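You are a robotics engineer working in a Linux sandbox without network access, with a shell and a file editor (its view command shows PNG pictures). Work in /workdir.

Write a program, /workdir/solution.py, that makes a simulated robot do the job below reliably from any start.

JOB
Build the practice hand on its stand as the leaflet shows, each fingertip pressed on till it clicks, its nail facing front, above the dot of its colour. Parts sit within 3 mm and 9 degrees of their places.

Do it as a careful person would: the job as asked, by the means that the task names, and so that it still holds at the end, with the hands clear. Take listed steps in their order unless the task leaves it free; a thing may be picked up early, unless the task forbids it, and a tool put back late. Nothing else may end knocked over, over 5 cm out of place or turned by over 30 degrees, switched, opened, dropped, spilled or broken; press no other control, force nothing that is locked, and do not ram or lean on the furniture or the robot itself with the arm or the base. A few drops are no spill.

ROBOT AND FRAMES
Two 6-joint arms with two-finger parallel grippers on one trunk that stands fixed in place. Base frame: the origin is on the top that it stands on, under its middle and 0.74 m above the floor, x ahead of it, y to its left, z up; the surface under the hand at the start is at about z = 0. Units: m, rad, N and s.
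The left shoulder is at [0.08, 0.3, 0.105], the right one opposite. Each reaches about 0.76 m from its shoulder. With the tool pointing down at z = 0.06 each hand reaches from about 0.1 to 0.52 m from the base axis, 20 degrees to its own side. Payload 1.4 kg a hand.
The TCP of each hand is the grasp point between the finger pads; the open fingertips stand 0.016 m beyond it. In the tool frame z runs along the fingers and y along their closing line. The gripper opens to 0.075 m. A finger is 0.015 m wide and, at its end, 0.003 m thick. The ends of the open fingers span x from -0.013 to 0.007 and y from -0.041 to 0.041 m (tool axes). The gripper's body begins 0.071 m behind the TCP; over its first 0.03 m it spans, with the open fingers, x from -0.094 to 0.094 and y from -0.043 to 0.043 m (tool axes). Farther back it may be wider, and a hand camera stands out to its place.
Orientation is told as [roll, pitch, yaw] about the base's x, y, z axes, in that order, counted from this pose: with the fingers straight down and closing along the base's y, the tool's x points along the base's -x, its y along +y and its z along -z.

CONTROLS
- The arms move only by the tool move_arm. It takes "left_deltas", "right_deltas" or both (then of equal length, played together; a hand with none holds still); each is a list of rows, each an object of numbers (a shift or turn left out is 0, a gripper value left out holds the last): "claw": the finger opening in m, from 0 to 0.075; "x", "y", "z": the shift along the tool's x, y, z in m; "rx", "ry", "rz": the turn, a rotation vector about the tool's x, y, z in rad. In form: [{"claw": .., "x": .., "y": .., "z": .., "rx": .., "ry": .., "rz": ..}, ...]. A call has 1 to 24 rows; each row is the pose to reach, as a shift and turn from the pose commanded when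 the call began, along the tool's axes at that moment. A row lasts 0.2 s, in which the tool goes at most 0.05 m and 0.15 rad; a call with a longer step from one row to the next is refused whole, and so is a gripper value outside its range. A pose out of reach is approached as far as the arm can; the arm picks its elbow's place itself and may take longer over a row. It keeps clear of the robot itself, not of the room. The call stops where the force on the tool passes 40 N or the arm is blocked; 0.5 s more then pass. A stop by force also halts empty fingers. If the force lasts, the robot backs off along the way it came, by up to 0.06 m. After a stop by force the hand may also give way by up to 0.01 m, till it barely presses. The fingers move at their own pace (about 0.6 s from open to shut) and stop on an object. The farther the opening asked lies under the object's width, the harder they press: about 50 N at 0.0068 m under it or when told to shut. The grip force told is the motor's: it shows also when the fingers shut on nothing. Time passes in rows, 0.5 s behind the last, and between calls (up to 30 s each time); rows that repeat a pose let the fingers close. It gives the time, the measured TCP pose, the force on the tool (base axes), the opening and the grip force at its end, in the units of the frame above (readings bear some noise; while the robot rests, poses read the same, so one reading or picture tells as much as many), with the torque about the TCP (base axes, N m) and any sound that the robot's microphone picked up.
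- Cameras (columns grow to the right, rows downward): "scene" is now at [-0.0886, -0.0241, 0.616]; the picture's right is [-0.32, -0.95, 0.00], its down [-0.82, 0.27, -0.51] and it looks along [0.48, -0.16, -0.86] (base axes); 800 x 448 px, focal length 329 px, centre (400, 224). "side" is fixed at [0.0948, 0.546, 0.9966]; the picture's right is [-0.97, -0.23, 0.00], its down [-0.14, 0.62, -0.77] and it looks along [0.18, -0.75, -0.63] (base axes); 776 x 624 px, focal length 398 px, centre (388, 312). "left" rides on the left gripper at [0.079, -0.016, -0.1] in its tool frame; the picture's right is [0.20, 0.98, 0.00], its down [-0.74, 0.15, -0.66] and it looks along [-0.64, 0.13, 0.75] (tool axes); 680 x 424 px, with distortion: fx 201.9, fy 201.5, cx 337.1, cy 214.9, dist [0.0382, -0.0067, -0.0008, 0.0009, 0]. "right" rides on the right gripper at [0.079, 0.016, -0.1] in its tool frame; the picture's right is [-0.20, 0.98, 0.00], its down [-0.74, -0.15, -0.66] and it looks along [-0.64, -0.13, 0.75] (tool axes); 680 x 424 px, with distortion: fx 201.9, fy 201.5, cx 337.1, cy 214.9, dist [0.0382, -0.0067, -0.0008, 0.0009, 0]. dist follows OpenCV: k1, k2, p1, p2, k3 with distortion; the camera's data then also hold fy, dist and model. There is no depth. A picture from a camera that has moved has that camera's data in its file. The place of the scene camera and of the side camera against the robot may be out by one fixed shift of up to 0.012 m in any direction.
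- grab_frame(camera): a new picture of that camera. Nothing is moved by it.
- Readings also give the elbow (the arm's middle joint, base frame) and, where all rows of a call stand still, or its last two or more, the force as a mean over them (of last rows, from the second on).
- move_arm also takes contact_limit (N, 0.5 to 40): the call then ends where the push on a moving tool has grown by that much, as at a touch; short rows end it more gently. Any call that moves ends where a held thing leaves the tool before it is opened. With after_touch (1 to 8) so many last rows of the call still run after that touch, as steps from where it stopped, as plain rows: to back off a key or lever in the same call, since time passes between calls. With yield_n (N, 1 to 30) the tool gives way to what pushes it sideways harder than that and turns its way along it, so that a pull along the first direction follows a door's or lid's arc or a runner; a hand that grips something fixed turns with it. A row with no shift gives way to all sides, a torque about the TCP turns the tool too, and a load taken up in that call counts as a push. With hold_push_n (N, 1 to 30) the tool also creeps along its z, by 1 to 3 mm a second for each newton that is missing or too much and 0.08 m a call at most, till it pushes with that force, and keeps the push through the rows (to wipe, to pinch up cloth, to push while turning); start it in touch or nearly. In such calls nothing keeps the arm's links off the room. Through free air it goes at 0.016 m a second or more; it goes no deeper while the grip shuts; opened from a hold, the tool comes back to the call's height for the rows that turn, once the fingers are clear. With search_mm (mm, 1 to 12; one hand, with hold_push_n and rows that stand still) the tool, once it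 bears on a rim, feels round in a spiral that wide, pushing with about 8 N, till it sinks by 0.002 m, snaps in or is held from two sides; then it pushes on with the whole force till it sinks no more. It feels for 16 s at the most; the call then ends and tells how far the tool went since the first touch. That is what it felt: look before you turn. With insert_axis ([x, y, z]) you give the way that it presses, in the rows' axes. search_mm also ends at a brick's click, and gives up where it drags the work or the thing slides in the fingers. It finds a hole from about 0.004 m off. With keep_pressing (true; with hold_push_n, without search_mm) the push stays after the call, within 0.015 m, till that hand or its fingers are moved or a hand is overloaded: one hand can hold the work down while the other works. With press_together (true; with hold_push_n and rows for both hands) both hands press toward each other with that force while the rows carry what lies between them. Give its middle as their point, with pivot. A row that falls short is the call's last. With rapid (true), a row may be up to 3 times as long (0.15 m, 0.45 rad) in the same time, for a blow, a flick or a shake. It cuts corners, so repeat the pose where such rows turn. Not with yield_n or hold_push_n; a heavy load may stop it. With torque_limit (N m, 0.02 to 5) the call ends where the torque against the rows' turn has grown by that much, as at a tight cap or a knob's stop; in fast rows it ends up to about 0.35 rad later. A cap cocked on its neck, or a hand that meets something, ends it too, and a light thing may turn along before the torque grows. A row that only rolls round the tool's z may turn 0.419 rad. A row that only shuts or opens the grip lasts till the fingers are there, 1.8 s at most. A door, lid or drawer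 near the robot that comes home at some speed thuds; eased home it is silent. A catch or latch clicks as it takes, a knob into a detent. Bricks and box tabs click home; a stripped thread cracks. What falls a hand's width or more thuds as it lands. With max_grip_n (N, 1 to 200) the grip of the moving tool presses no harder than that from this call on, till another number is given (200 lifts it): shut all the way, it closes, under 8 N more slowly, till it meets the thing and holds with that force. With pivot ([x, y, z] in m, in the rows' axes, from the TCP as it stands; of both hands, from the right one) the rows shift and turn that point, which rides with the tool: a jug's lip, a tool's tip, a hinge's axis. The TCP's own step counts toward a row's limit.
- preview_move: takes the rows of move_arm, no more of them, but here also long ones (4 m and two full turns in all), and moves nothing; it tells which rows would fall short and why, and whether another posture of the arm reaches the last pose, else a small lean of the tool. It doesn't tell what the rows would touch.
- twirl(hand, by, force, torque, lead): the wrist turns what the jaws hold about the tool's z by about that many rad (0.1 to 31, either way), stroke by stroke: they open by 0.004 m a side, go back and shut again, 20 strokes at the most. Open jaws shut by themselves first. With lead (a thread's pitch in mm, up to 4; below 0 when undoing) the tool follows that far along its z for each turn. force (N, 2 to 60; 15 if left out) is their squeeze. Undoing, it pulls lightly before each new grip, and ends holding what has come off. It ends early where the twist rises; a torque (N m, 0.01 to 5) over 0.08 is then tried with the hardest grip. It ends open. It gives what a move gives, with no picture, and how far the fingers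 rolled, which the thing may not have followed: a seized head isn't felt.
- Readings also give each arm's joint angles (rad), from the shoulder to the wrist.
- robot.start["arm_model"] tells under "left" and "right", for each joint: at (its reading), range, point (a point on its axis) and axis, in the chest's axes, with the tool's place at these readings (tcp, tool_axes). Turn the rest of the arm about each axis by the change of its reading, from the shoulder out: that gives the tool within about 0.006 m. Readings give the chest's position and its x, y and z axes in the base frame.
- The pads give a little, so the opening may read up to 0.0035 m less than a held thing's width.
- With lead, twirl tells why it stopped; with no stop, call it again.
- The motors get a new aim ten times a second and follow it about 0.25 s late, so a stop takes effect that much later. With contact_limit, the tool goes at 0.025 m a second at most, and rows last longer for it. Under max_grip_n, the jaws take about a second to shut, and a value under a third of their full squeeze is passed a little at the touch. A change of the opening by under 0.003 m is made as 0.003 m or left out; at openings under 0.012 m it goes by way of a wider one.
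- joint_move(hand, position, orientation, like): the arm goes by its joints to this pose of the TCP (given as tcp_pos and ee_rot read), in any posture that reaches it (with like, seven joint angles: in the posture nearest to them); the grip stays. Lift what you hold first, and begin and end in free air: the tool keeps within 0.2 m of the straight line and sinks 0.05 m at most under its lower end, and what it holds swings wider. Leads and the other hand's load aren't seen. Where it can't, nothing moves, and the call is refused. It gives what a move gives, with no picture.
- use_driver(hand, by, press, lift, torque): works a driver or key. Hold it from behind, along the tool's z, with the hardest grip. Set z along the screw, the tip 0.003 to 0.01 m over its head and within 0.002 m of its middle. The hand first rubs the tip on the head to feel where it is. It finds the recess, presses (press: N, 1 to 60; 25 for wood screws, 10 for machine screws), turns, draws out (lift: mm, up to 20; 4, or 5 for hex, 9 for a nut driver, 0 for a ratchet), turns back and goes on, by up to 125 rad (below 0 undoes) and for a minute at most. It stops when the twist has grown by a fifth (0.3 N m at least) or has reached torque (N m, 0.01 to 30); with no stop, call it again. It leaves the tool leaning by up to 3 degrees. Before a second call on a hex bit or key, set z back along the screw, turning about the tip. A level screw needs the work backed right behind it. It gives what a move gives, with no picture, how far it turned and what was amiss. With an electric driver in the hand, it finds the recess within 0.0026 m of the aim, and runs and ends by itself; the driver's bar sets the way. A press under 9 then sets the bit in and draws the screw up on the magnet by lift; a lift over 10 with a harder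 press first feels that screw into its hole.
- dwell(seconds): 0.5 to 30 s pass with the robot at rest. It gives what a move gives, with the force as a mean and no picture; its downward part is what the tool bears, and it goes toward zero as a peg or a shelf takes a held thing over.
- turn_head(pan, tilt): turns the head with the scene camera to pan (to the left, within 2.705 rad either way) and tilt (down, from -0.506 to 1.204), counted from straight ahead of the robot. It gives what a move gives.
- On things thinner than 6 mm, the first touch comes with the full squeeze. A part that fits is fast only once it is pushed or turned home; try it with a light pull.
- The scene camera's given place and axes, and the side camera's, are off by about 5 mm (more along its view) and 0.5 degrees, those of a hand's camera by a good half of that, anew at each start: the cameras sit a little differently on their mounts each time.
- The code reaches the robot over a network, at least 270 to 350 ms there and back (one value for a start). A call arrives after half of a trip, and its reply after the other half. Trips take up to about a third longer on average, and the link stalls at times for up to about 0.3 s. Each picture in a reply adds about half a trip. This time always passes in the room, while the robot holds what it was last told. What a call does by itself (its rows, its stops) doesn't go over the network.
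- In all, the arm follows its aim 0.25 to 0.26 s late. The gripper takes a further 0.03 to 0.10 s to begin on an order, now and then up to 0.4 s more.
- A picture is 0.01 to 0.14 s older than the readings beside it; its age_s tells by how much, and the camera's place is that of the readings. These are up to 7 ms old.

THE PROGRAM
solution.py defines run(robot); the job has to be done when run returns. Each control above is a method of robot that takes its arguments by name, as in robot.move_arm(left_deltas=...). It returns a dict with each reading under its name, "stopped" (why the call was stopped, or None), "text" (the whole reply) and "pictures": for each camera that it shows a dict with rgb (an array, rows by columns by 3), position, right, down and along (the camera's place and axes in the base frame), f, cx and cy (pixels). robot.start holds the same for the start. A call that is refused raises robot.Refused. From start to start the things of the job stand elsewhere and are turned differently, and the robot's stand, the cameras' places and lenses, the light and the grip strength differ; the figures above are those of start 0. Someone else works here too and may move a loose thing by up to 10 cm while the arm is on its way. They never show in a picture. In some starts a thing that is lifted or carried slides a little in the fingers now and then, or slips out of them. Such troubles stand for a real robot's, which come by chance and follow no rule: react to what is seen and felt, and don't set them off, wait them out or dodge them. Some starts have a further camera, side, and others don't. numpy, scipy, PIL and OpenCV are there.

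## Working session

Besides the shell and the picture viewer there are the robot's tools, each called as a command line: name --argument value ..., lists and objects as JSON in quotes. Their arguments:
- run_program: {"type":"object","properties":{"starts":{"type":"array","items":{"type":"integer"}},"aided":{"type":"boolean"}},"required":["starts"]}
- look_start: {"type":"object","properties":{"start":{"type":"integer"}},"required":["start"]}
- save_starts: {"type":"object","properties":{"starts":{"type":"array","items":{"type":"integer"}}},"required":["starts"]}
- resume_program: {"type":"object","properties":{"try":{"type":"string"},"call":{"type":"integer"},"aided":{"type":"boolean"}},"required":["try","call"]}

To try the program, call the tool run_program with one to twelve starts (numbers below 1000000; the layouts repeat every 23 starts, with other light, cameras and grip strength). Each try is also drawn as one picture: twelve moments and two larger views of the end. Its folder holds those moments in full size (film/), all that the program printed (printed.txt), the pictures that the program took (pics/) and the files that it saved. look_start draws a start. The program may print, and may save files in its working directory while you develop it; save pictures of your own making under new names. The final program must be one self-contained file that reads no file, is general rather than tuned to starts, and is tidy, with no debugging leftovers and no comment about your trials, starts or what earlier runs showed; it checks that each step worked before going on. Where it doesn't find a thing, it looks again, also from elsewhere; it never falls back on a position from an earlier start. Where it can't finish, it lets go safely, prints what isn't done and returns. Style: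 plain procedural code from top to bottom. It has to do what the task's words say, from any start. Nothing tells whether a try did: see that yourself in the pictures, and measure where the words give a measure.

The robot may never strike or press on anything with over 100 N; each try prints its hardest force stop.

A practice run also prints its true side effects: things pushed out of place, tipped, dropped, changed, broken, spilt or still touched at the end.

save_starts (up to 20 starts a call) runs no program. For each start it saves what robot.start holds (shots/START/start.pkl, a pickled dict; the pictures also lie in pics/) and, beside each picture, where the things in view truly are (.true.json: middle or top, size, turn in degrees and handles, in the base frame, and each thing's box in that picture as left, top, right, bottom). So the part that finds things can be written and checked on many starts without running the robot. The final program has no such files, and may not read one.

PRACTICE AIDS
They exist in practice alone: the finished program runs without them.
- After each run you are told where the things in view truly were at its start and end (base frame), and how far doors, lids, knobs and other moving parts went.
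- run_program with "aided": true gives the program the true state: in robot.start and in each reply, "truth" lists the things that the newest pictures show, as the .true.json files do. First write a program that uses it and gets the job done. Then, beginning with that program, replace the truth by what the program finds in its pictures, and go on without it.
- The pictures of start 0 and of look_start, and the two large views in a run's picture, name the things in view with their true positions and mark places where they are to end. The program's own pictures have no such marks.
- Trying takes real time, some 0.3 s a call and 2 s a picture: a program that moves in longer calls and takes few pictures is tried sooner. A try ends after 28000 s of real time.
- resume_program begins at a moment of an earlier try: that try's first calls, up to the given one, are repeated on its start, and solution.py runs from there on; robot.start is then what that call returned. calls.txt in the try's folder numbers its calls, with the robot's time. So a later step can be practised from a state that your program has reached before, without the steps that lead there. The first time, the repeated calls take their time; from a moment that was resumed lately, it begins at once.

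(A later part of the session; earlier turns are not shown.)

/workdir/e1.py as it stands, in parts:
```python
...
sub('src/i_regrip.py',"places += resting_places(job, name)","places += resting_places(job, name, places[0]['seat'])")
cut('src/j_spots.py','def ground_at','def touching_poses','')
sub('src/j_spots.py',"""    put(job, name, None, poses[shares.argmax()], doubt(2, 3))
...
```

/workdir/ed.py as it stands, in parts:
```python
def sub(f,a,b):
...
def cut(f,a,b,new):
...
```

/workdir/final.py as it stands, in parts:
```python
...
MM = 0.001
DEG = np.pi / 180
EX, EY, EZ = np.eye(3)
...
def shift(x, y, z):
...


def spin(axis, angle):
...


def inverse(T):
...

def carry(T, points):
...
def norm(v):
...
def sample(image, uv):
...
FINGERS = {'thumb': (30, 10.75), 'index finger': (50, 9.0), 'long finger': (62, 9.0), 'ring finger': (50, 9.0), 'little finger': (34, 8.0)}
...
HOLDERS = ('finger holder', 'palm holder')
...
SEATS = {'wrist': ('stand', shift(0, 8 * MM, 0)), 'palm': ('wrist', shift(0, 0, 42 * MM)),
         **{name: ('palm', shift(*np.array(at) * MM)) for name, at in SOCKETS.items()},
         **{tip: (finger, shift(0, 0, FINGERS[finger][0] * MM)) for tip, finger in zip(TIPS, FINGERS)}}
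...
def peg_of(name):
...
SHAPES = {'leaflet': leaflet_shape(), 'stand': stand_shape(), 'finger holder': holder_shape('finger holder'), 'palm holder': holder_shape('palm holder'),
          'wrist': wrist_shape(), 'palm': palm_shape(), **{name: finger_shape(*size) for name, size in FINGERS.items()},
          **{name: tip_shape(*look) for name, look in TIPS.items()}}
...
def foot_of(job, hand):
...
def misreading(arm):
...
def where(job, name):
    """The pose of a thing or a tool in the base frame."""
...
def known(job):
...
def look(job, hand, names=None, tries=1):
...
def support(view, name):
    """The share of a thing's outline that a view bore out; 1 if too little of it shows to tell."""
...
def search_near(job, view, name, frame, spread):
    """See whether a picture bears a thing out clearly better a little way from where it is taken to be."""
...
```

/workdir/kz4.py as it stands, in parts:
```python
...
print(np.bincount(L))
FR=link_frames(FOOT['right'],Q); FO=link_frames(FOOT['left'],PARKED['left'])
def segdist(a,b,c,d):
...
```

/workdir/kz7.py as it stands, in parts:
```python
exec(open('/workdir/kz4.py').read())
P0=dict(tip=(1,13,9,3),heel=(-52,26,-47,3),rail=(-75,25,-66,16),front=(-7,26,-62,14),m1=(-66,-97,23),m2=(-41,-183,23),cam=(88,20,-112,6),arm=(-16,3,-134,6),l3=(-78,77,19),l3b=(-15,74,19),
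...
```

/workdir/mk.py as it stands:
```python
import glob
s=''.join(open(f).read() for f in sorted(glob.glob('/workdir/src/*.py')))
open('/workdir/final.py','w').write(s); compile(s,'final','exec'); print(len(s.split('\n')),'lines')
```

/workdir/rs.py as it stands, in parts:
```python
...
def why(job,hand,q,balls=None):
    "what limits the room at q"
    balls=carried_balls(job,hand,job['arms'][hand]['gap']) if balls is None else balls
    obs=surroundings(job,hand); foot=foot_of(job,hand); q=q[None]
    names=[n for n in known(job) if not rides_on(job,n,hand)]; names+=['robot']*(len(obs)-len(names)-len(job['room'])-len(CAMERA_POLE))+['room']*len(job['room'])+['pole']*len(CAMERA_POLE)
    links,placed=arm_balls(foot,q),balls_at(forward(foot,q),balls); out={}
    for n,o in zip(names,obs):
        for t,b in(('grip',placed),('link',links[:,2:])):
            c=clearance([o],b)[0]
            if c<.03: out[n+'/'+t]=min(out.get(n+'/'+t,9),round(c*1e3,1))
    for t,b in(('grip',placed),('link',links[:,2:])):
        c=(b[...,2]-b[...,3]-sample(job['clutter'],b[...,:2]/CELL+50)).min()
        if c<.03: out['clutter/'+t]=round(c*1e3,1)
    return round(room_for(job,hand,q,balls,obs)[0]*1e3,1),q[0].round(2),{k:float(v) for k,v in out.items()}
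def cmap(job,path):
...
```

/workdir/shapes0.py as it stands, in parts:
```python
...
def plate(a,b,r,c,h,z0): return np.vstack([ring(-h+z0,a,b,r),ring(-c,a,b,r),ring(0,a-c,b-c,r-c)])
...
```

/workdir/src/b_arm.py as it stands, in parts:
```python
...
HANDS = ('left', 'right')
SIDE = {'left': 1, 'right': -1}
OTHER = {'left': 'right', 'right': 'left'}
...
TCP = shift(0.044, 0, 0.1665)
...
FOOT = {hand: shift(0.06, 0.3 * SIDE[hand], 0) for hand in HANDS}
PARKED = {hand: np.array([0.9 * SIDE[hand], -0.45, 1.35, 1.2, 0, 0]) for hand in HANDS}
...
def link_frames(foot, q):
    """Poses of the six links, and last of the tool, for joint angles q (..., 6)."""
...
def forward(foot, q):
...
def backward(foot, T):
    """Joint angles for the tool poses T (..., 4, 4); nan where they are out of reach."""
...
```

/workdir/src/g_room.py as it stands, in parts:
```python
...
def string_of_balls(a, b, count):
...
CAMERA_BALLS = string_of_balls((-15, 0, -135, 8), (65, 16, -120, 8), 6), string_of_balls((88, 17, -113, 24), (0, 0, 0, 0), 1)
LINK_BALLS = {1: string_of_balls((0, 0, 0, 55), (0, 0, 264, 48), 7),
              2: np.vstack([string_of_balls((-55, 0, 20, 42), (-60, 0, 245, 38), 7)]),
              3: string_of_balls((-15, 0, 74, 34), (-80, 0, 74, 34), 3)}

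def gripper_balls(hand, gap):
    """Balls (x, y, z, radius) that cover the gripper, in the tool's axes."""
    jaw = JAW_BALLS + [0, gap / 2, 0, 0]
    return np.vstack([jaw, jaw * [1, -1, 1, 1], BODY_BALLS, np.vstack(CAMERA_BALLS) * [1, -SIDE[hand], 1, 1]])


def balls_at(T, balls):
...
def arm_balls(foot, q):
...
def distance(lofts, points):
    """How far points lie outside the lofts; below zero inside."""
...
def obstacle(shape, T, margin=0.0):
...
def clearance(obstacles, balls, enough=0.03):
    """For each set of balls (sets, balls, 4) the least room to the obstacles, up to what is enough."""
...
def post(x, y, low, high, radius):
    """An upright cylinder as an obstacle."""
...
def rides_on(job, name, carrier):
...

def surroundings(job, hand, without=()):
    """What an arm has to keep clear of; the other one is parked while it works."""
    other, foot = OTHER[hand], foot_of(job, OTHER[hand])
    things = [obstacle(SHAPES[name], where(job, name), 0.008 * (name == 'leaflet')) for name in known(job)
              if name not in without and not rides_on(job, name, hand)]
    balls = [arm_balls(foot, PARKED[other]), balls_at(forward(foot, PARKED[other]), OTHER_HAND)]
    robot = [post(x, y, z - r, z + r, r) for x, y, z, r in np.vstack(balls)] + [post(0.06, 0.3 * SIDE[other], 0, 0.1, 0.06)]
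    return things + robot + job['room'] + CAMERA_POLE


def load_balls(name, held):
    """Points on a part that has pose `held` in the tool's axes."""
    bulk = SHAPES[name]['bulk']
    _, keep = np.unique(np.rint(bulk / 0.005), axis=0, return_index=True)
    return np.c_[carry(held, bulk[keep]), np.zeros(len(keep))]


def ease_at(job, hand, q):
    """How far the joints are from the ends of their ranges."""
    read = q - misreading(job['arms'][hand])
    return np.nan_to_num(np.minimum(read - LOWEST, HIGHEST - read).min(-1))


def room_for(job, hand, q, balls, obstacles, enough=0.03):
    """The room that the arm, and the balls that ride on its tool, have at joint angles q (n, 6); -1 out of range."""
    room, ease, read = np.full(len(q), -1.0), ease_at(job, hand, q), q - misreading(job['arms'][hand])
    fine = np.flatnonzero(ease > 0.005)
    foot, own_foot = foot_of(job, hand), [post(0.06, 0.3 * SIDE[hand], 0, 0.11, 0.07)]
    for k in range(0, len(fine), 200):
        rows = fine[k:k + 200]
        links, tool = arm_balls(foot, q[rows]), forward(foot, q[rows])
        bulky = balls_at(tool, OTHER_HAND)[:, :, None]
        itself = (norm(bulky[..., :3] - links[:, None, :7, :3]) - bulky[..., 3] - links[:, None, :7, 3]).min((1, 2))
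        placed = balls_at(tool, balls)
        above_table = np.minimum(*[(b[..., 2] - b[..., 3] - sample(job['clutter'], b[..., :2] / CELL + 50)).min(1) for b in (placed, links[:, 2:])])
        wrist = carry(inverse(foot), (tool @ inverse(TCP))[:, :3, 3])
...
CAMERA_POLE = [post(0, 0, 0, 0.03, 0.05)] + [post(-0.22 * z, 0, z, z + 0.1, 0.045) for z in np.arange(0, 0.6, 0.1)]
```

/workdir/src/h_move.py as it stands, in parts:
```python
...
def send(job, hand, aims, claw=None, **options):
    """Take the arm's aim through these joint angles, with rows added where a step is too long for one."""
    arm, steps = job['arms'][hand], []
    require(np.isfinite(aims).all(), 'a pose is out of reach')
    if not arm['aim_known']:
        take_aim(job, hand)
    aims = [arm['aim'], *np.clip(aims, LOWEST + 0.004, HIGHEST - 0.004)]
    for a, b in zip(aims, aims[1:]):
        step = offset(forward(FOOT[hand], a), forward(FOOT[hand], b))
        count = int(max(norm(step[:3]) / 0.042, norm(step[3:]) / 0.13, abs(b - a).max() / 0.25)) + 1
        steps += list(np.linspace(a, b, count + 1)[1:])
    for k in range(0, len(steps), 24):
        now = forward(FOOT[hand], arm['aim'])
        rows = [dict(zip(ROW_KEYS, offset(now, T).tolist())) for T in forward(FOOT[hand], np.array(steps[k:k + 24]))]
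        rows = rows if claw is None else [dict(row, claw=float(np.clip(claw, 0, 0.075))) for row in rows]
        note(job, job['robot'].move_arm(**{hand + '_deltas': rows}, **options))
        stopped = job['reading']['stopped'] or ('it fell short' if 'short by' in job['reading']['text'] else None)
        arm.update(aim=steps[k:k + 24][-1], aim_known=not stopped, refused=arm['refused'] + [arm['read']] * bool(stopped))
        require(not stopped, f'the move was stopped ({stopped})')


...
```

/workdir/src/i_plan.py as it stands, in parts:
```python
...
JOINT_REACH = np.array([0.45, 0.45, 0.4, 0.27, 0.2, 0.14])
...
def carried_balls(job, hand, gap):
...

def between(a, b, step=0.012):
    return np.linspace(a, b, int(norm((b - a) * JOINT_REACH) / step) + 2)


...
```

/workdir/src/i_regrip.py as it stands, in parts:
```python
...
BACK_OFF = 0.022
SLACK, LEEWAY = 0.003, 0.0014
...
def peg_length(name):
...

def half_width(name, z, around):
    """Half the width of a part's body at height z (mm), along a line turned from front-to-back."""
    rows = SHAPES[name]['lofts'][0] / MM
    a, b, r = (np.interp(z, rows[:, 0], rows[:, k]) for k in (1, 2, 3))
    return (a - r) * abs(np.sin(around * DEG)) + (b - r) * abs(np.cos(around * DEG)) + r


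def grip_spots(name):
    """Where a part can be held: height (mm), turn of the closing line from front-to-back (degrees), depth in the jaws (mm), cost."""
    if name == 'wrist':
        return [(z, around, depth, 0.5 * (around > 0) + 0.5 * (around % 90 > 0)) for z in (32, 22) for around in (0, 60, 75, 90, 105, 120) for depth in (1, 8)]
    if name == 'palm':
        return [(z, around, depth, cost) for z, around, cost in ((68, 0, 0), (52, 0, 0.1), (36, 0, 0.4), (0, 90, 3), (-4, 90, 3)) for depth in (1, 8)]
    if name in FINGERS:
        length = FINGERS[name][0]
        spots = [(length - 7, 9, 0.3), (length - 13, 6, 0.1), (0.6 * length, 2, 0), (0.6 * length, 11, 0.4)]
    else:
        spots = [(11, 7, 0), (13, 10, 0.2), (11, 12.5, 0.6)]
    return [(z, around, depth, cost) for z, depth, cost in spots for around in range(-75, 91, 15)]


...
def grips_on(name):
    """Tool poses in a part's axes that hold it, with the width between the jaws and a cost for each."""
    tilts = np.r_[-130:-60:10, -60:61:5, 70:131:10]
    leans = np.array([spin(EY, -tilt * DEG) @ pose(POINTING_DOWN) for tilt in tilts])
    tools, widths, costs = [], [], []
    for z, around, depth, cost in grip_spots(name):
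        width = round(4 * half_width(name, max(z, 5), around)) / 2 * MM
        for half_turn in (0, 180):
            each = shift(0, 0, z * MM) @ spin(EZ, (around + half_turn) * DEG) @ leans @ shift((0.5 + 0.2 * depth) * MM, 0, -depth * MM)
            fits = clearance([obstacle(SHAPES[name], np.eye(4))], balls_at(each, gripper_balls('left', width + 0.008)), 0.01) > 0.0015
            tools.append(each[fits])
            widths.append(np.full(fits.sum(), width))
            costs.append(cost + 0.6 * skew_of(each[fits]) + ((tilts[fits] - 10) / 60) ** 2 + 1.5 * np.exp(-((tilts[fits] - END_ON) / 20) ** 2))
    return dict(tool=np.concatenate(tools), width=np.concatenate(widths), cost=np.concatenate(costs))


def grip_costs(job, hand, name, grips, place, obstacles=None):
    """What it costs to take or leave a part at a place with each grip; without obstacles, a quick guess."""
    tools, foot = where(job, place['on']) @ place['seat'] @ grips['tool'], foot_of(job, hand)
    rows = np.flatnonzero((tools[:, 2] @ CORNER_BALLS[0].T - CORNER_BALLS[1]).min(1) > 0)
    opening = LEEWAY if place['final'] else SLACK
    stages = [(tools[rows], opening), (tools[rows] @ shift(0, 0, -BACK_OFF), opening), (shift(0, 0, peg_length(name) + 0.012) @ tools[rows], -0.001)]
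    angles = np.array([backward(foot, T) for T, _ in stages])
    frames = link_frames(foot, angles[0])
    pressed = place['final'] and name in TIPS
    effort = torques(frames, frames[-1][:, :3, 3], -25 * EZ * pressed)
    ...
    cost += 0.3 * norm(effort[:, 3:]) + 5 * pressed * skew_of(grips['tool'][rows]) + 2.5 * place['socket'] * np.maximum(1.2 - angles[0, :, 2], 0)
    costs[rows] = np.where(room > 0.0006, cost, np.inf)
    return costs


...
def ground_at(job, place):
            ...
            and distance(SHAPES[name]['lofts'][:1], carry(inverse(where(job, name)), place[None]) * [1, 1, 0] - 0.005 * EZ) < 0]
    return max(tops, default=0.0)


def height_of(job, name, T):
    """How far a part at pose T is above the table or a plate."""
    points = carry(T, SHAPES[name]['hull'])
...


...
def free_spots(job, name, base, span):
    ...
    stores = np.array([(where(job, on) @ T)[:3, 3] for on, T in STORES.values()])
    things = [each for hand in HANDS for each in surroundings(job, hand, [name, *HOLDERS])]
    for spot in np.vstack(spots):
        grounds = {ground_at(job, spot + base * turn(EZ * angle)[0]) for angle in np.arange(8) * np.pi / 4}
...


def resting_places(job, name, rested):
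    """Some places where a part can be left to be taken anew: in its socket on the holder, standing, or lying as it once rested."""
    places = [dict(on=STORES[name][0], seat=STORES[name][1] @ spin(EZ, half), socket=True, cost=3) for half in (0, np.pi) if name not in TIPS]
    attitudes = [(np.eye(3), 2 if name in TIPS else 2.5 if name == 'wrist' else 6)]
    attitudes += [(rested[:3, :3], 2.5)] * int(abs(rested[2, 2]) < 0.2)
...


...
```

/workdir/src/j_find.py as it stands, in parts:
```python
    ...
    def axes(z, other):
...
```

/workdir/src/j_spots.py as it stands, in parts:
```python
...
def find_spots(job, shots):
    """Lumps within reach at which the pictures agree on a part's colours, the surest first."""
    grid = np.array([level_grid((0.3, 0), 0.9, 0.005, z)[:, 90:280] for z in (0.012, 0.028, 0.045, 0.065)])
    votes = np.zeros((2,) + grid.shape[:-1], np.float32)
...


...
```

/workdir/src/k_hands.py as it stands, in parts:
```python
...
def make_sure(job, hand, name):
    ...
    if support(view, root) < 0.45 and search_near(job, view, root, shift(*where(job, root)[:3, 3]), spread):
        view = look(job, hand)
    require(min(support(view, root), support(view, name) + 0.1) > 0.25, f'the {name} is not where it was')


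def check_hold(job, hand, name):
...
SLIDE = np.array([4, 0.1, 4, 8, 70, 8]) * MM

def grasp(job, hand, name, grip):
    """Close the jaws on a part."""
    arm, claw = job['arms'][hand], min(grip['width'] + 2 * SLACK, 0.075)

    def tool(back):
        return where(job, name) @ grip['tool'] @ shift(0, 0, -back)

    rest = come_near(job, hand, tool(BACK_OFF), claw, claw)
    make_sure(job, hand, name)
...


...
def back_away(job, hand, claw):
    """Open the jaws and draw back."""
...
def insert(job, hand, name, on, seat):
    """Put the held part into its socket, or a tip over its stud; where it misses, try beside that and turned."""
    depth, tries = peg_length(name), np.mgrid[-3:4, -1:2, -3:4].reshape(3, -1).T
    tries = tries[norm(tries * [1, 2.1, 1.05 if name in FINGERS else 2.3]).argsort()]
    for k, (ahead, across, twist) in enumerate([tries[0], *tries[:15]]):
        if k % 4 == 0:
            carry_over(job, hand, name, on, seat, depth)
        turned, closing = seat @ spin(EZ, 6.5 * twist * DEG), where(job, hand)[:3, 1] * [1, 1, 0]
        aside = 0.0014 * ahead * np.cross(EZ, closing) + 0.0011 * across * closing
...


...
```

```bash
cd /workdir && grep -v "trim\|look" runs/042_start15/log.txt | cut -c1-260 | head -120; grep ERR runs/042_start15/log.txt | sed 's/.*ERR//' | awk 'NR%5==0' | tr '\n' ';'
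```

```text
   grasped F -5 0 -0 gap 55.1 of 55.0
   search wrist False
   search wrist True
   land 0.0 0.0 : 0.1 0.2 -2.0 2.0 23.1 18.5 F 0 0 1 gap 55.1
      tw 0 -2.0 2.3 -2.1 10.4 18.7 18.4 F 2 -3 11 gap 55.1
      tw 2 -2.1 2.3 -1.8 13.2 20.2 21.2 F -2 1 8 gap 55.1
      tw 4 -2.8 3.0 -1.6 21.2 29.2 32.3 F -5 3 8 gap 55.1
      tw 6 -2.6 2.9 -1.2 19.5 40.2 52.6 F -6 3 9 gap 55.1
      tw 8 -2.9 3.8 -1.0 22.1 43.6 85.6 F -4 4 8 gap 55.1
      tw 10 -2.8 5.2 -1.1 26.0 42.2 128.2 F -4 4 8 gap 55.1
      tw 5 -2.4 5.2 -1.7 28.4 17.6 114.4 F 3 -5 10 gap 55.1
      tw 0 -2.0 6.0 -5.6 23.5 10.0 38.2 F 3 -3 7 gap 55.1
TRIAL 0 0 0 twist_in 4 True
   search wrist False
   land 0.0 0.0 : -0.3 1.2 -1.2 -4.1 -8.6 11.6 F -0 -0 0 gap 55.1
      tw 0 0.2 2.4 -7.8 -1.1 2.5 12.6 F 2 0 8 gap 55.1
TRIAL 0 0 0 twist_in 8 True
   land 0.0 0.0 : 0.2 0.8 -1.6 -20.4 5.1 13.2 F -0 -2 -1 gap 55.1
   ! call 63 move_arm stopped in row 3 (right hand): it sank and bears again, or is held from two sides; the commanded pose is now the measured one ['the right tool went since the first touch: [-0.0018, -0.0024, -0.0091]', 'stopped in row 3 (right hand): it sa
      bi -0.1 4.2 -15.6 96.0 8.7 19.8 F -3 -3 9 gap 55.1
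TRIAL 0 0 0 builtin 10 True
   search wrist False
   land 1.2 0.0 : 0.8 1.0 -1.7 9.1 -8.7 -16.4 F -2 1 -1 gap 55.1
      tw 0 -1.2 3.2 -1.4 13.2 -4.3 -8.6 F -4 -1 10 gap 55.1
      tw 2 -1.1 5.2 -4.2 18.2 -10.5 19.2 F -6 1 8 gap 55.1
TRIAL 0 1.2 0 twist_in 4 True
   land 1.2 0.0 : 0.7 1.5 -2.0 -21.3 6.3 22.0 F -2 0 -2 gap 55.1
      tw 0 -0.2 3.2 -6.2 0.4 -0.2 29.4 F 2 -1 11 gap 55.1
TRIAL 0 1.2 0 twist_in 8 True
   land 1.2 0.0 : -0.8 2.1 -3.0 -1.1 14.8 20.0 F -1 -0 -2 gap 55.1
TRIAL 0 1.2 0 builtin 10 direct
   land 0.0 -1.2 : 0.5 -0.0 0.2 -14.4 -0.9 8.3 F -2 0 1 gap 55.1
      tw 0 0.3 2.4 0.6 2.2 -3.9 12.0 F -2 -2 11 gap 55.1
      tw 2 -0.9 5.0 -6.2 10.4 6.1 42.0 F -2 2 4 gap 55.1
TRIAL 0 0 -1.2 twist_in 4 True
   search wrist False
   land 0.0 -1.2 : 0.3 -0.1 0.1 -18.6 2.1 15.3 F -2 -1 0 gap 55.1
      tw 0 0.6 3.5 0.8 10.9 -13.8 23.3 F 1 -1 14 gap 55.1
      tw 2 0.1 7.0 -0.5 25.5 -11.0 49.3 F -3 2 11 gap 55.1
      tw 4 -0.6 9.8 -1.4 32.6 -3.8 80.3 F -3 3 10 gap 55.1
      tw 6 -0.8 11.3 -2.1 34.1 -6.6 116.2 F -3 3 11 gap 55.1
      tw 8 -0.9 12.0 -2.1 31.6 -6.9 149.2 F -3 4 11 gap 55.1
      tw 10 -1.5 13.0 -2.8 34.6 -4.2 183.6 F -4 5 11 gap 55.1
      tw 5 -1.5 14.2 -2.7 44.2 -6.6 132.6 F 4 -3 11 gap 55.1
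      tw 0 -0.0 13.9 -2.8 41.5 -8.8 50.2 F 5 -3 10 gap 55.1
      tw -2 0.5 15.4 -3.8 33.7 -14.3 21.0 F 4 -2 9 gap 55.1
TRIAL 0 0 -1.2 twist_in 8 True
   search wrist True
   land 0.0 -1.2 : 0.6 1.1 1.0 -1.8 10.6 38.9 F -1 0 0 gap 55.1
   ! call 149 move_arm None ['the right tool went since the first touch: [0.0008, -0.0074, 0.0]']
      bi 5.7 -0.5 -0.5 103.9 -10.7 122.0 F -2 2 9 gap 55.1
TRIAL 0 0 -1.2 builtin 10 False
   search wrist True
   land 0.0 0.0 : 2.8 6.7 1.0 61.5 30.9 -10.1 F -5 2 9 gap 55.1
      tw 0 0.5 7.5 0.5 44.5 23.2 2.4 F 1 -4 7 gap 55.1
      tw 2 -0.5 7.3 0.2 44.7 -5.0 32.0 F -4 4 8 gap 55.1
      tw 4 -1.1 7.5 0.1 42.7 -0.2 62.9 F -5 3 9 gap 55.1
      tw 6 -1.9 8.4 -0.1 48.5 -1.7 94.4 F -5 4 10 gap 55.1
      tw 8 -2.5 8.5 -0.1 47.8 3.5 123.2 F -5 4 10 gap 55.1
      tw 10 -3.5 8.8 -0.1 51.1 10.2 154.8 F -5 3 10 gap 55.1
      tw 5 -1.8 9.3 -0.6 43.1 7.2 92.9 F 2 -5 8 gap 55.1
      tw 0 0.5 9.7 -0.7 42.6 -6.9 19.3 F 3 -5 7 gap 55.1
      tw -2 1.3 10.1 -0.8 41.7 -6.1 -13.2 F 4 -4 6 gap 55.1
      tw -4 2.6 10.1 -1.0 42.6 -18.4 -41.1 F 4 -4 7 gap 55.1
      tw -6 3.6 10.1 -0.9 40.9 -25.7 -73.9 F 5 -3 5 gap 55.1
      tw -8 4.7 10.5 -0.9 36.8 -24.3 -108.5 F 5 -3 5 gap 55.1
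      tw -10 5.8 10.4 -0.8 31.9 -27.9 -147.4 F 5 -4 6 gap 55.1
TRIAL 8 0 0 twist_in 4 False
   search wrist True
   land 0.0 0.0 : 2.6 5.1 1.0 46.4 31.2 -34.6 F -4 2 11 gap 55.1
      tw 0 0.8 5.8 1.7 44.2 22.5 -19.0 F 1 -3 14 gap 55.1
      tw 2 -0.6 6.3 1.5 40.0 3.8 6.2 F -3 4 14 gap 55.1
      tw 4 -1.8 7.1 0.6 34.9 5.9 36.6 F -3 5 13 gap 55.1
      tw 6 -2.4 7.2 0.3 34.4 15.5 68.6 F -2 5 15 gap 55.1
      tw 8 -3.7 7.4 0.2 33.7 26.1 98.3 F -2 6 15 gap 55.1
      tw 10 -5.1 7.0 0.2 33.4 25.3 131.2 F -2 6 14 gap 55.1
      tw 5 -1.1 7.1 -1.3 24.4 -13.5 74.5 F 2 -3 14 gap 55.1
      tw 0 5.4 6.9 -1.5 19.5 -36.6 -11.9 F 3 -3 15 gap 55.1
      tw -2 9.4 6.6 -1.4 18.1 -36.9 -46.5 F 2 -3 16 gap 55.1
      tw -4 12.9 6.4 -1.1 18.2 -44.8 -74.4 F 3 -3 16 gap 55.1
      tw -6 16.8 5.8 -0.5 19.8 -63.1 -107.6 F 4 -2 14 gap 55.1
      tw -8 21.1 4.8 -0.3 19.3 -74.9 -147.9 F 5 -3 13 gap 55.1
      tw -10 23.2 3.8 -0.2 18.6 -82.2 -179.3 F 6 -2 12 gap 55.1
TRIAL 8 0 0 twist_in 8 False
   search wrist False
   land 0.0 0.0 : -0.3 -0.5 -1.5 24.9 -17.8 -54.8 F -2 4 3 gap 55.1
   ! call 223 move_arm None ['the right tool went since the first touch: [0.0023, 0.004, -0.0057]']
      bi -2.3 1.8 -9.5 -26.7 -21.5 23.7 F -3 2 10 gap 55.1
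TRIAL 8 0 0 builtin 10 True
   search wrist False
   land 0.0 0.0 : -1.0 -0.0 -3.8 -1.8 -3.0 -48.8 F 2 -3 -1 gap 55.1
TRIAL 12 0 0 twist_in 4 direct
   search wrist False
   land 0.0 0.0 : -0.6 -0.5 -4.1 -2.8 7.5 -36.3 F 0 1 -1 gap 55.1
TRIAL 12 0 0 twist_in 8 direct
   search wrist False
   land 0.0 0.0 : 0.0 -0.3 -4.4 -2.6 9.7 -25.3 F 0 2 -1 gap 55.1
TRIAL 12 0 0 builtin 10 direct
   search wrist False
   land 1.2 1.2 : -0.2 1.4 -4.4 6.2 34.1 103.0 F 0 2 -1 gap 55.1
TRIAL 4 1.2 1.2 twist_in 4 direct
   search wrist False
   land 1.2 1.2 : -0.5 1.7 -3.8 9.9 26.5 95.5 F -1 2 -3 gap 55.1
TRIAL 4 1.2 1.2 twist_in 8 direct
   search wrist False
   land 1.2 1.2 : -1.0 1.8 -4.3 -11.2 31.0 76.4 F 2 -1 -1 gap 55.1
TRIAL 4 1.2 1.2 builtin 10 direct
   search wrist False
   land -1.2 1.2 : -3.3 0.3 -6.3 -8.7 42.4 77.5 F 2 -2 -2 gap 55.1
TRIAL 0 -1.2 1.2 twist_in 4 direct
   search wrist True
Traceback (most recent call last):
  File "<string>", line 93, in run
  File "solution.py", line 23, in main
    z=land(job,hand,name,on,turned,depth,0.00035,np.array([ax,ay,0])*MM)
  File "<string>", line 57, in g
  File "/workdir/src/k_hands.py", line 121, in land
    require(norm(now[3:5]) < 4 * DEG and job['arms'][hand]['gap'] > 0.008, f'the {name} is not held level over its place')
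    ~~~~~~~^^^^^^^^^^^^^^^^^^^^^^^^^^^^^^^^^^^^^^^^^^^^^^^^^^^^^^^^^^^^^^^^^^^^^^^^^^^^^^^^^^^^^^^^^^^^^^^^^^^^^^^^^^^^^^^
  File "/workdir/src/h_move.py", line 14, in require
 -0.3 0.3 0.3 tilt 1/1 yaw -2; -0.2 -0.1 0.3 tilt 2/5 yaw 0; 0.3 -0.2 0.6 tilt 5/1 yaw 2; 0.3 -0.0 0.3 tilt 1/6 yaw 2; 0.8 -1.0 0.4 tilt 1/4 yaw 1; -0.1 3.5 0.4 tilt 8/17 yaw 2; -0.0 15.1 7.7 tilt 4/21 yaw 1; 0.4 18.3 6.9 tilt 3/29 yaw 1; -1.6 23.9 -5.9 tilt 1/47 yaw 0; -1.2 22.5 -4.9 tilt 1/46 yaw -0; -2.4 23.5 -4.3 tilt 1/45 yaw -0; -1.6 23.6 -5.0 tilt 2/46 yaw 1; 1.4 22.6 -5.3 tilt 2/47 yaw 0;
```

```bash
cd /workdir && cp -r src old/src_041 && cat ed.py && grep -n "room_for\|carried_balls\|OTHER_HAND\|CAMERA_POLE\|SLACK\|LEEWAY\|PARKED" src/*.py | cut -c1-170 && grep -n "HUES\|SKIN" src/c_sight.py src/d_view.py | head; grep "look" runs/042_start15/log.txt | sed 's/.*wri \([0-9]*\).*tilt/\1/; s/yaw.*//' | tr '\n' ';'
```

```text
def sub(f,a,b):
    f='/workdir/'+f; s=open(f).read(); assert s.count(a)==1,(f,a,s.count(a)); open(f,'w').write(s.replace(a,b))
def cut(f,a,b,new):
    f='/workdir/'+f; s=open(f).read(); i=s.index(a); j=s.index(b,i+1) if b else len(s); open(f,'w').write(s[:i]+new+s[j:])
src/b_arm.py:20:PARKED = {hand: np.array([0.9 * SIDE[hand], -0.45, 1.35, 1.2, 0, 0]) for hand in HANDS}
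src/g_room.py:93:    balls = [arm_balls(foot, PARKED[other]), balls_at(forward(foot, PARKED[other]), OTHER_HAND)]
src/g_room.py:95:    return things + robot + job['room'] + CAMERA_POLE
src/g_room.py:111:def room_for(job, hand, q, balls, obstacles, enough=0.03):
src/g_room.py:119:        bulky = balls_at(tool, OTHER_HAND)[:, :, None]
src/g_room.py:132:OTHER_HAND = np.array([(0, 0, -5, 45), (-40, 0, -60, 70), (-44, 0, -150, 45), (85, 0, -113, 40), (25, 0, -128, 25)]) * MM
src/g_room.py:133:CAMERA_POLE = [post(0, 0, 0, 0.03, 0.05)] + [post(-0.22 * z, 0, z, z + 0.1, 0.045) for z in np.arange(0, 0.6, 0.1)]
src/i_plan.py:10:def carried_balls(job, hand, gap):
src/i_plan.py:22:    foot, balls, obstacles = foot_of(job, hand), carried_balls(job, hand, gap), surroundings(job, hand)
src/i_plan.py:29:            room = room_for(job, hand, leg, balls, obstacles, FREE)
src/i_plan.py:45:    balls, obstacles = carried_balls(job, hand, gap), surroundings(job, hand)
src/i_plan.py:48:    slack = room_for(job, hand, ends, balls, obstacles)
src/i_plan.py:53:        return room_for(job, hand, q, balls, obstacles) >= np.minimum(need, 0.027)
src/i_plan.py:85:    return abs(joints_of(job, hand) - PARKED[hand]).max() < 0.15
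src/i_plan.py:90:        go_to(job, hand, PARKED[hand])
src/i_regrip.py:6:SLACK, LEEWAY = 0.003, 0.0014
src/i_regrip.py:60:    opening = LEEWAY if place['final'] else SLACK
src/i_regrip.py:72:                room[some] = np.minimum(room[some], room_for(job, hand, q[some], gripper_balls(hand, width + 2 * opening), obstacles, 0.012))
src/j_find.py:38:    room = room_for(job, hand, q, carried_balls(job, hand, job['arms'][hand]['gap']), surroundings(job, hand))
src/k_hands.py:35:    arm, claw = job['arms'][hand], min(grip['width'] + 2 * SLACK, 0.075)
src/k_hands.py:93:    room = room_for(job, hand, backward(foot_of(job, hand), tool(0)[None]), gripper_balls(hand, gap), surroundings(job, hand))
src/k_hands.py:217:    back_away(job, hand, arm['gap'] + 0.0008 + 2 * (LEEWAY if place['final'] else SLACK))
src/m_run.py:23:        swing_to(job, hand, PARKED[hand])
src/m_run.py:98:            swing_to(job, hand, PARKED[hand])
src/c_sight.py:151:    any_step = 0.3 * ((line['inner'] == STEEL) & (line['outer'] != SKIN))[:, None]
src/d_view.py:5:SKIN, GREY, PURPLE, WHITE, DARK, RED, PINK, YELLOW, TEAL, BLUE, HOLE, STEEL = range(12)
src/d_view.py:6:HUES = {SKIN: (-35, 24, 0.06, 0.16), RED: (7, 17, 0.4, 0.7), PINK: (28, 19, 0.15, 0.35), YELLOW: (-82, 22, 0.25, 0.6),
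src/d_view.py:33:            for c, (middle, width, low, high) in HUES.items()}
src/d_view.py:35:    like.update({WHITE: 4 * green, STEEL: -like[SKIN]})
  look 1 grasp? palh 75 wri 69 ;  look 2 grasp? palh 63 wri 52 ;  look 3 grasp palh 69 wri 57 ;64 6/7 ;49 6/8 ;12 0/1 ;13 0/1 ;52 1/1 ;47 1/3 ;47 1/2 ;38 0/5 ;43 0/5 ;46 2/5 ;46 1/5 ;49 1/5 ;47 1/5 ;35 5/1 ;38 5/1 ;45 1/4 ;41 1/6 ;44 1/6 ;44 1/7 ;43 1/6 ;46 2/6 ;48 1/3 ;48 0/4 ;48 0/4 ;52 1/4 ;39 1/7 ;40 1/7 ;41 1/6 ;14 2/17 ;41 8/17 ;37 8/17 ;37 0/9 ;9 7/21 ;28 4/21 ;27 4/21 ;25 3/23 ;6 2/29 ;20 2/29 ;19 2/29 ;20 3/29 ;8 3/38 ;8 3/38 ;8 1/37 ;7 1/47 ;8 1/47 ;5 1/46 ;9 1/46 ;8 1/46 ;8 2/46 ;9 1/46 ;8 1/46 ;8 1/46 ;7 0/46 ;8 0/46 ;7 1/45 ;7 2/46 ;8 2/46 ;10 1/45 ;9 2/46 ;9 2/46 ;8 1/47 ;9 3/47 ;8 3/47 ;7 1/46 ;9 2/47 ;20 10/47 ;24 12/47 ;18 2/37 ;
```

```bash
cd /workdir && cat > e3.py <<'EOF'
from ed import *
sub('src/b_arm.py',"np.array([0.9 * SIDE[hand], -0.45, 1.35, 1.2, 0, 0])","np.array([1.2 * SIDE[hand], 0.1, 0.8, 1.3, 0, 0])")
# zones
sub('src/g_room.py',"LINK_BALLS = {1: string_of_balls((0, 0, 0, 55), (0, 0, 264, 48), 7),\n              2: np.vstack([string_of_balls((-55, 0, 20, 42), (-60, 0, 245, 38), 7)]),",
 "LINK_BALLS = {1: np.vstack([string_of_balls((0, 0, 88, 52), (0, 0, 220, 50), 4), np.array([0, 0, 264, 85]) * MM]),\n              2: string_of_balls((-55, 0, 20, 42), (-60, 0, 245, 38), 7),")
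cut('src/g_room.py',"def surroundings(","def ease_at(",'''def surroundings(job, hand, without=()):
    """The things that an arm has to keep clear of."""
    return job['room'] + [obstacle(SHAPES[name], where(job, name), 0.008 * (name == 'leaflet')) for name in known(job)
                          if name not in without and not rides_on(job, name, hand)]


def load_of(job, hand):
    """Points on the part that a hand holds, as balls in the tool's axes."""
    name = job['arms'][hand]['holds']
    if name is None:
        return NO_LOAD
    bulk = SHAPES[name]['bulk']
    _, keep = np.unique(np.rint(bulk / 0.005), axis=0, return_index=True)
    return np.c_[carry(job['things'][name]['pose'], bulk[keep]), np.zeros(len(keep))]


def zone_room(balls, T, zone):
    """The least room of each set of balls to a zone that lies at T."""
    a, b = (T[..., None, :3, :3] @ (np.array(end) * MM) + T[..., None, :3, 3] for end in zone[:2])
    along = np.clip(((balls[..., :3] - a) * (b - a)).sum(-1) / norm(b - a) ** 2, 0, 1)
    return (norm(balls[..., :3] - a - along[..., None] * (b - a)) - balls[..., 3]).min(-1) - zone[2] * MM


def room_in_robot(hand, read, gap, load):
    """The room that an arm has to the robot's own zones while the other one is parked; the last centimetre counts for little."""
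    own, other = link_frames(FOOT[hand], read), link_frames(FOOT[OTHER[hand]], PARKED[OTHER[hand]])
    jaw = JAW_OUTLINE + [0, gap / 2, 0, 0]
    tool = balls_at(own[-1], np.vstack([jaw, jaw * [1, -1, 1, 1], BODY_OUTLINE * [1, -SIDE[hand], 1, 1], load[::12]]))
    arm = np.concatenate([tool, arm_balls(FOOT[hand], read)], -2)
    rooms = [zone_room(tool, T, zone) for T, zone in zip([FOOT[hand], *own[:2]], ARM_ZONES)]
    rooms += [zone_room(arm, T, zone) for T, zone in zip([FOOT[OTHER[hand]], *other[:3], np.eye(4), np.eye(4)], ARM_ZONES + POLE_ZONES)]
    return np.maximum(np.min(rooms, 0) - 0.007, np.min(rooms, 0) / 4)


''')
cut('src/g_room.py',"def room_for(",None,'''def room_for(job, hand, q, gap, load, obstacles, enough=0.03):
    """The room that an arm has at joint angles q (n, 6), with this opening and load; -1 out of range."""
    room, ease, read = np.full(len(q), -1.0), ease_at(job, hand, q), q - misreading(job['arms'][hand])
    fine, foot, balls = np.flatnonzero(ease > 0.005), foot_of(job, hand), np.vstack([gripper_balls(hand, gap), load])
    for k in range(0, len(fine), 200):
        rows = fine[k:k + 200]
        tool = forward(foot, q[rows])
        sets = balls_at(tool, balls), arm_balls(foot, q[rows])
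        above_table = [(b[..., 2] - b[..., 3] - sample(job['clutter'], b[..., :2] / CELL + 50)).min(1) for b in sets]
        wrist = carry(inverse(foot), (tool @ inverse(TCP))[:, :3, 3])
        off_axis = wrist[:, 0] * np.cos(q[rows, 0]) + wrist[:, 1] * np.sin(q[rows, 0]) - 0.045
        refused = [norm((read[rows] - each) * JOINT_REACH) - SHUNNED for each in job['arms'][hand]['refused']]
        around = [clearance(obstacles, b, enough) for b in sets] + [room_in_robot(hand, read[rows], gap, load)]
        room[rows] = np.min([*around, *above_table, off_axis, 0.9 * ease[rows], *refused], 0)
    return room
''')
sub('src/g_room.py',"\n\n\ndef gripper_balls(",'''
NO_LOAD = np.zeros((0, 4))
# The robot stops an arm whose outline would enter one of its own zones; each is given by two ends and a radius (mm).
JAW_OUTLINE = np.vstack([string_of_balls((0, -2, 10, 5), (-55, 16, -42, 0), 4), string_of_balls((-2, 6, -28, 9), (-5, 14, -65, 13), 2)])
BODY_OUTLINE = np.vstack([string_of_balls((-76, y, -64, 19), (-5, y, -65, 13), 3) for y in (-24, 24)]
                         + [string_of_balls((-75, 0, -96, 15), (-45, 0, -180, 30), 4), string_of_balls((-18, 0, -126, 0), (85, 19, -111, 12), 4)])
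ARM_ZONES = [((4, -74, 39), (4, 74, 39), 42), ((10, 0, -4), (10, 0, -2), 59), ((11, 0, 19), (-11, 0, 279), 42), ((10, 0, -10), (-100, 0, 200), 90)]
POLE_ZONES = [((3, 0, 0), (3, 0, 28), 55), ((20, 0, 22), (-185, 0, 532), 36)]
SHUNNED = 0.02  # a posture at which an arm was stopped is kept this far off
CELL = 0.02  # the grid of the map of things that are no part of the job


def gripper_balls(''')
sub('src/h_move.py',"""        arm.update(aim=steps[k:k + 24][-1], aim_known=not stopped, refused=arm['refused'] + [arm['read']] * bool(stopped))
""","""        arm.update(aim=steps[k:k + 24][-1], aim_known=not stopped)
        if stopped:
            ways = np.array(steps[k:] + steps[-1:]) - arm['read']
            onward = ways[norm(ways[:-1] * JOINT_REACH).argmin() + 1]
            arm['refused'].append(arm['read'] + SHUNNED * onward / norm(onward * JOINT_REACH))
""")
cut('src/i_plan.py',"def carried_balls(","def between(","")
sub('src/i_plan.py',"foot, balls, obstacles = foot_of(job, hand), carried_balls(job, hand, gap), surroundings(job, hand)","foot, load, obstacles = foot_of(job, hand), load_of(job, hand), surroundings(job, hand)")
sub('src/i_plan.py',"leg, balls, obstacles","leg, gap, load, obstacles")
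sub('src/i_plan.py',"balls, obstacles = carried_balls(job, hand, gap), surroundings","load, obstacles = load_of(job, hand), surroundings")
sub('src/i_plan.py',"ends, balls, obstacles","ends, gap, load, obstacles")
sub('src/i_plan.py',"q, balls, obstacles","q, gap, load, obstacles")
sub('src/i_regrip.py',"gripper_balls(hand, width + 2 * opening), obstacles","width + 2 * opening, NO_LOAD, obstacles")
sub('src/j_find.py',"carried_balls(job, hand, job['arms'][hand]['gap']), surr","job['arms'][hand]['gap'], load_of(job, hand), surr")
sub('src/k_hands.py',"gripper_balls(hand, gap), surroundings(job, hand))","gap, NO_LOAD, surroundings(job, hand))")
# spots
sub('src/i_regrip.py',"    things = [each for hand in HANDS for each in surroundings(job, hand, [name, *HOLDERS])]\n",
 "    things = surroundings(job, 'left', [name, *HOLDERS]) + [post(*T[:2, 3], 0, 0.1, 0.1) for T in (np.eye(4), *FOOT.values())]\n")
# opening
sub('src/k_hands.py','''def grasp(job, hand, name, grip):
    """Close the jaws on a part."""
    arm, claw = job['arms'][hand], min(grip['width'] + 2 * SLACK, 0.075)

    def tool(back):
        return where(job, name) @ grip['tool'] @ shift(0, 0, -back)

''','''def opening_for(job, hand, name, tool, width, least):
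    """The opening with which the jaws best come to a part, or leave it: as wide as what stands around allows."""
    q = backward(foot_of(job, hand), np.array([tool @ shift(0, 0, -back) for back in np.linspace(0, BACK_OFF, 4)]))
    slacks, obstacles = np.linspace(least, 0.004 + width / 4, 5), surroundings(job, hand, [name])
    rooms = np.array([room_for(job, hand, q, width + 2 * slack, NO_LOAD, obstacles).min() for slack in slacks])
    return min(width + 2 * slacks[rooms >= np.minimum(slacks, rooms[0] - 0.0003)].max(), 0.075)


def grasp(job, hand, name, grip):
    """Close the jaws on a part."""
    def tool(back):
        return where(job, name) @ grip['tool'] @ shift(0, 0, -back)

    arm, claw = job['arms'][hand], opening_for(job, hand, name, tool(0), grip['width'], SLACK)
''')
sub('src/k_hands.py',"    back_away(job, hand, arm['gap'] + 0.0008 + 2 * (LEEWAY if place['final'] else SLACK))\n",
 "    back_away(job, hand, opening_for(job, hand, name, where(job, hand), arm['gap'] + 0.0008, LEEWAY if place['final'] else SLACK))\n")
# wider search
sub('src/k_hands.py',"""        view = look(job, hand)
    arm['support'] =""","""        view = look(job, hand)
    if support(view, name) < 0.6 * arm['support'] and search_near(job, view, name, where(job, hand), [2, 1, 2, 1, 5, 1] * SLIDE):
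        view = look(job, hand)
    arm['support'] =""")
sub('src/k_hands.py',"""    depth, tries = peg_length(name), np.mgrid[-3:4, -1:2, -3:4].reshape(3, -1).T
    tries = tries[norm(tries * [1, 2.1, 1.05 if name in FINGERS else 2.3]).argsort()]""","""    depth, tries = peg_length(name), np.mgrid[-3:4, -1:2, -3:4].reshape(3, -1).T
    tries = tries[norm(tries * [1, 2.1, 1.05 if name in FINGERS else 2.3]).argsort()]
    notch = min(6.5 * DEG, 0.8 / peg_of(name)[0])""")
sub('src/k_hands.py',"6.5 * twist * DEG","twist * notch")
# grips
sub('src/i_regrip.py','''    """Half the width of a part's body at height z (mm), along a line turned from front-to-back."""
    rows = SHAPES[name]['lofts'][0] / MM''','''    """Half the width of a part at height z (mm), along a line turned from front-to-back."""
    rows = SHAPES[name]['lofts'][0 if z > 0 else -1] / MM''')
sub('src/i_regrip.py',"half_width(name, max(z, 5), around)","half_width(name, z, around)")
sub('src/i_regrip.py',"""        return [(z, around, depth, cost) for z, around, cost in ((68, 0, 0), (52, 0, 0.1), (36, 0, 0.4), (0, 90, 3), (-4, 90, 3)) for depth in (1, 8)]""",
"""        by_faces = [(z, 0, depth, cost) for z, cost in ((73, 0.3), (68, 0), (52, 0.1), (36, 0.4)) for depth in (1, 8)]
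        return by_faces + [(-12.5, around, depth, 0) for around in (0, 90) for depth in (4, 8)]""")
sub('src/i_regrip.py',"""    costs[rows] = np.where(room > 0.0006""","""    cost += 7 * (name == 'wrist' and place['socket']) * abs(grips['tool'][rows, 0, 1])
    costs[rows] = np.where(room > 0.0006""")
sub('src/i_regrip.py',"""    return max(tops, default=0.0)
""","""    if job['placed'] == {'wrist'} and 'wrist' in known(job):
        top = (where(job, 'wrist') @ SEATS['palm'][1])[:3, 3]
        tops += [top[2]] * int(norm(place - top) < 0.075 and place[2] > top[2] - 0.015)
    return max(tops, default=0.0)
""")
sub('src/i_regrip.py','"""How far a part at pose T is above the table or a plate."""','"""How far a part at pose T is above what it would rest on."""')
sub('src/i_regrip.py',"""standing, or lying as it once rested.\"\"\"
""","""standing, or lying as it once rested.
    The palm can also lie across the top of the wrist, which is high enough for a jaw to get under it.\"\"\"
""")
sub('src/i_regrip.py',"""    attitudes = [(np.eye(3), 2 if""","""    for yaw, face in product((np.arange(12) + job['random'].random()) * 30 * DEG, (-1, 1) * (name == 'palm')):
        seat = SEATS[name][1] @ spin(EZ, yaw) @ spin(EX, face * 92 * DEG) @ shift(-4 * MM, face * 15.7 * MM, -38 * MM)
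        places.append(dict(on='wrist', seat=seat, socket=False, cost=3))
    attitudes = [(np.eye(3), 2 if""")
sub('src/j_spots.py',"(0.012, 0.028, 0.045, 0.065)","(0.012, 0.028, 0.045, 0.065, 0.085)")
sub('rs.py',"""    balls=carried_balls(job,hand,job['arms'][hand]['gap']) if balls is None else balls
""","""    gap=job['arms'][hand]['gap'] if balls is None else balls; load=load_of(job,hand); balls=np.vstack([gripper_balls(hand,gap),load])
""")
sub('rs.py',"names=[n for n in known(job) if not rides_on(job,n,hand)]; names+=['robot']*(len(obs)-len(names)-len(job['room'])-len(CAMERA_POLE))+['room']*len(job['room'])+['pole']*len(CAMERA_POLE)","names=['room']*len(job['room'])+[n for n in known(job) if not rides_on(job,n,hand)]")
s=open('rs.py').read().replace("links[:,2:]","links").replace("out={}\n    for n,o","out={'robot':round(room_in_robot(hand,q-misreading(job['arms'][hand]),gap,load)[0]*1e3,1)}\n    for n,o").replace("room_for(job,hand,q,balls,obs)","room_for(job,hand,q,gap,load,obs)").replace("min(out.get(n+'/'+t,9),","min(out.get(n+'/'+t,99),"); open('rs.py','w').write(s)
EOF
python3 e3.py && python3 mk.py && export OMP_NUM_THREADS=1 OPENBLAS_NUM_THREADS=1 && cat > kz8.py <<'EOF'
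exec(open('/workdir/kz4.py').read().replace("FO=link_frames(FOOT['left'],PARKED['left'])","PARKED={h:np.array([0.9*SIDE[h],-0.45,1.35,1.2,0,0]) for h in HANDS}"))
r=np.array([room_in_robot(h,q[None],.028,NO_LOAD)[0] for h,q,l in S]); r=np.where(r>.007/3,r+.007,4*r)*1e3
for l in (0,1): print(l,np.percentile(r[L==l],[0,1,5,25,50,75,95,99,100]).round(1))
print(np.percentile(r[L==2],[0,1,5,25]).round(1))
EOF
python3 kz8.py; python3 - <<'EOF'
exec(open('/workdir/dv.py').read())
for h in HANDS:
    F=link_frames(FOOT[h],PARKED[h]); print([f[:3,3] for f in F], balls_at(F[-1],gripper_balls(h,.075))[:,2].min())
H=SHAPES['palm']['bulk']; print(H.shape,SHAPES['palm']['centre'])
g=np.mgrid[-50:76:1.,-18:18:1.,-20:83:1.].reshape(3,-1).T*MM+.0005; ins=distance(SHAPES['palm']['lofts'],g)<0; print(ins.sum()/1e3,g[ins].mean(0))
print(len(grips_on('palm')['cost']), collections.Counter(grips_on('palm')['width'].round(4)) if 'collections' in dir() else np.unique(grips_on('palm')['width'],return_counts=True))
EOF
```

```text
2174 lines
[ 786  622 2540]
0 [-17.3  -9.3  -5.6  -1.9   0.3   2.4   5.2   7.1  12.3]
1 [-61.1 -49.8 -39.7 -27.  -15.8  -2.7   6.8  12.2  16.5]
[-61.3 -36.8 -18.4   2. ]
[array([0.06 , 0.3  , 0.105]), array([0.067, 0.319, 0.105]), array([0.077, 0.343, 0.368]), array([0.133, 0.487, 0.567]), array([0.154, 0.543, 0.523]), array([0.154, 0.543, 0.523]), array([0.194, 0.644, 0.39 ])] 0.3764671461859301
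[array([ 0.06 , -0.3  ,  0.105]), array([ 0.067, -0.319,  0.105]), array([ 0.077, -0.343,  0.368]), array([ 0.133, -0.487,  0.567]), array([ 0.154, -0.543,  0.523]), array([ 0.154, -0.543,  0.523]), array([ 0.194, -0.644,  0.39 ])] 0.3764671461859301
(608, 3) [0.013 0.    0.031]
211.424 [ 0.006 -0.     0.04 ]
617 (array([0.014, 0.028, 0.028, 0.029, 0.03 , 0.032]), array([ 18, 135,  24, 140, 150, 150]))
```

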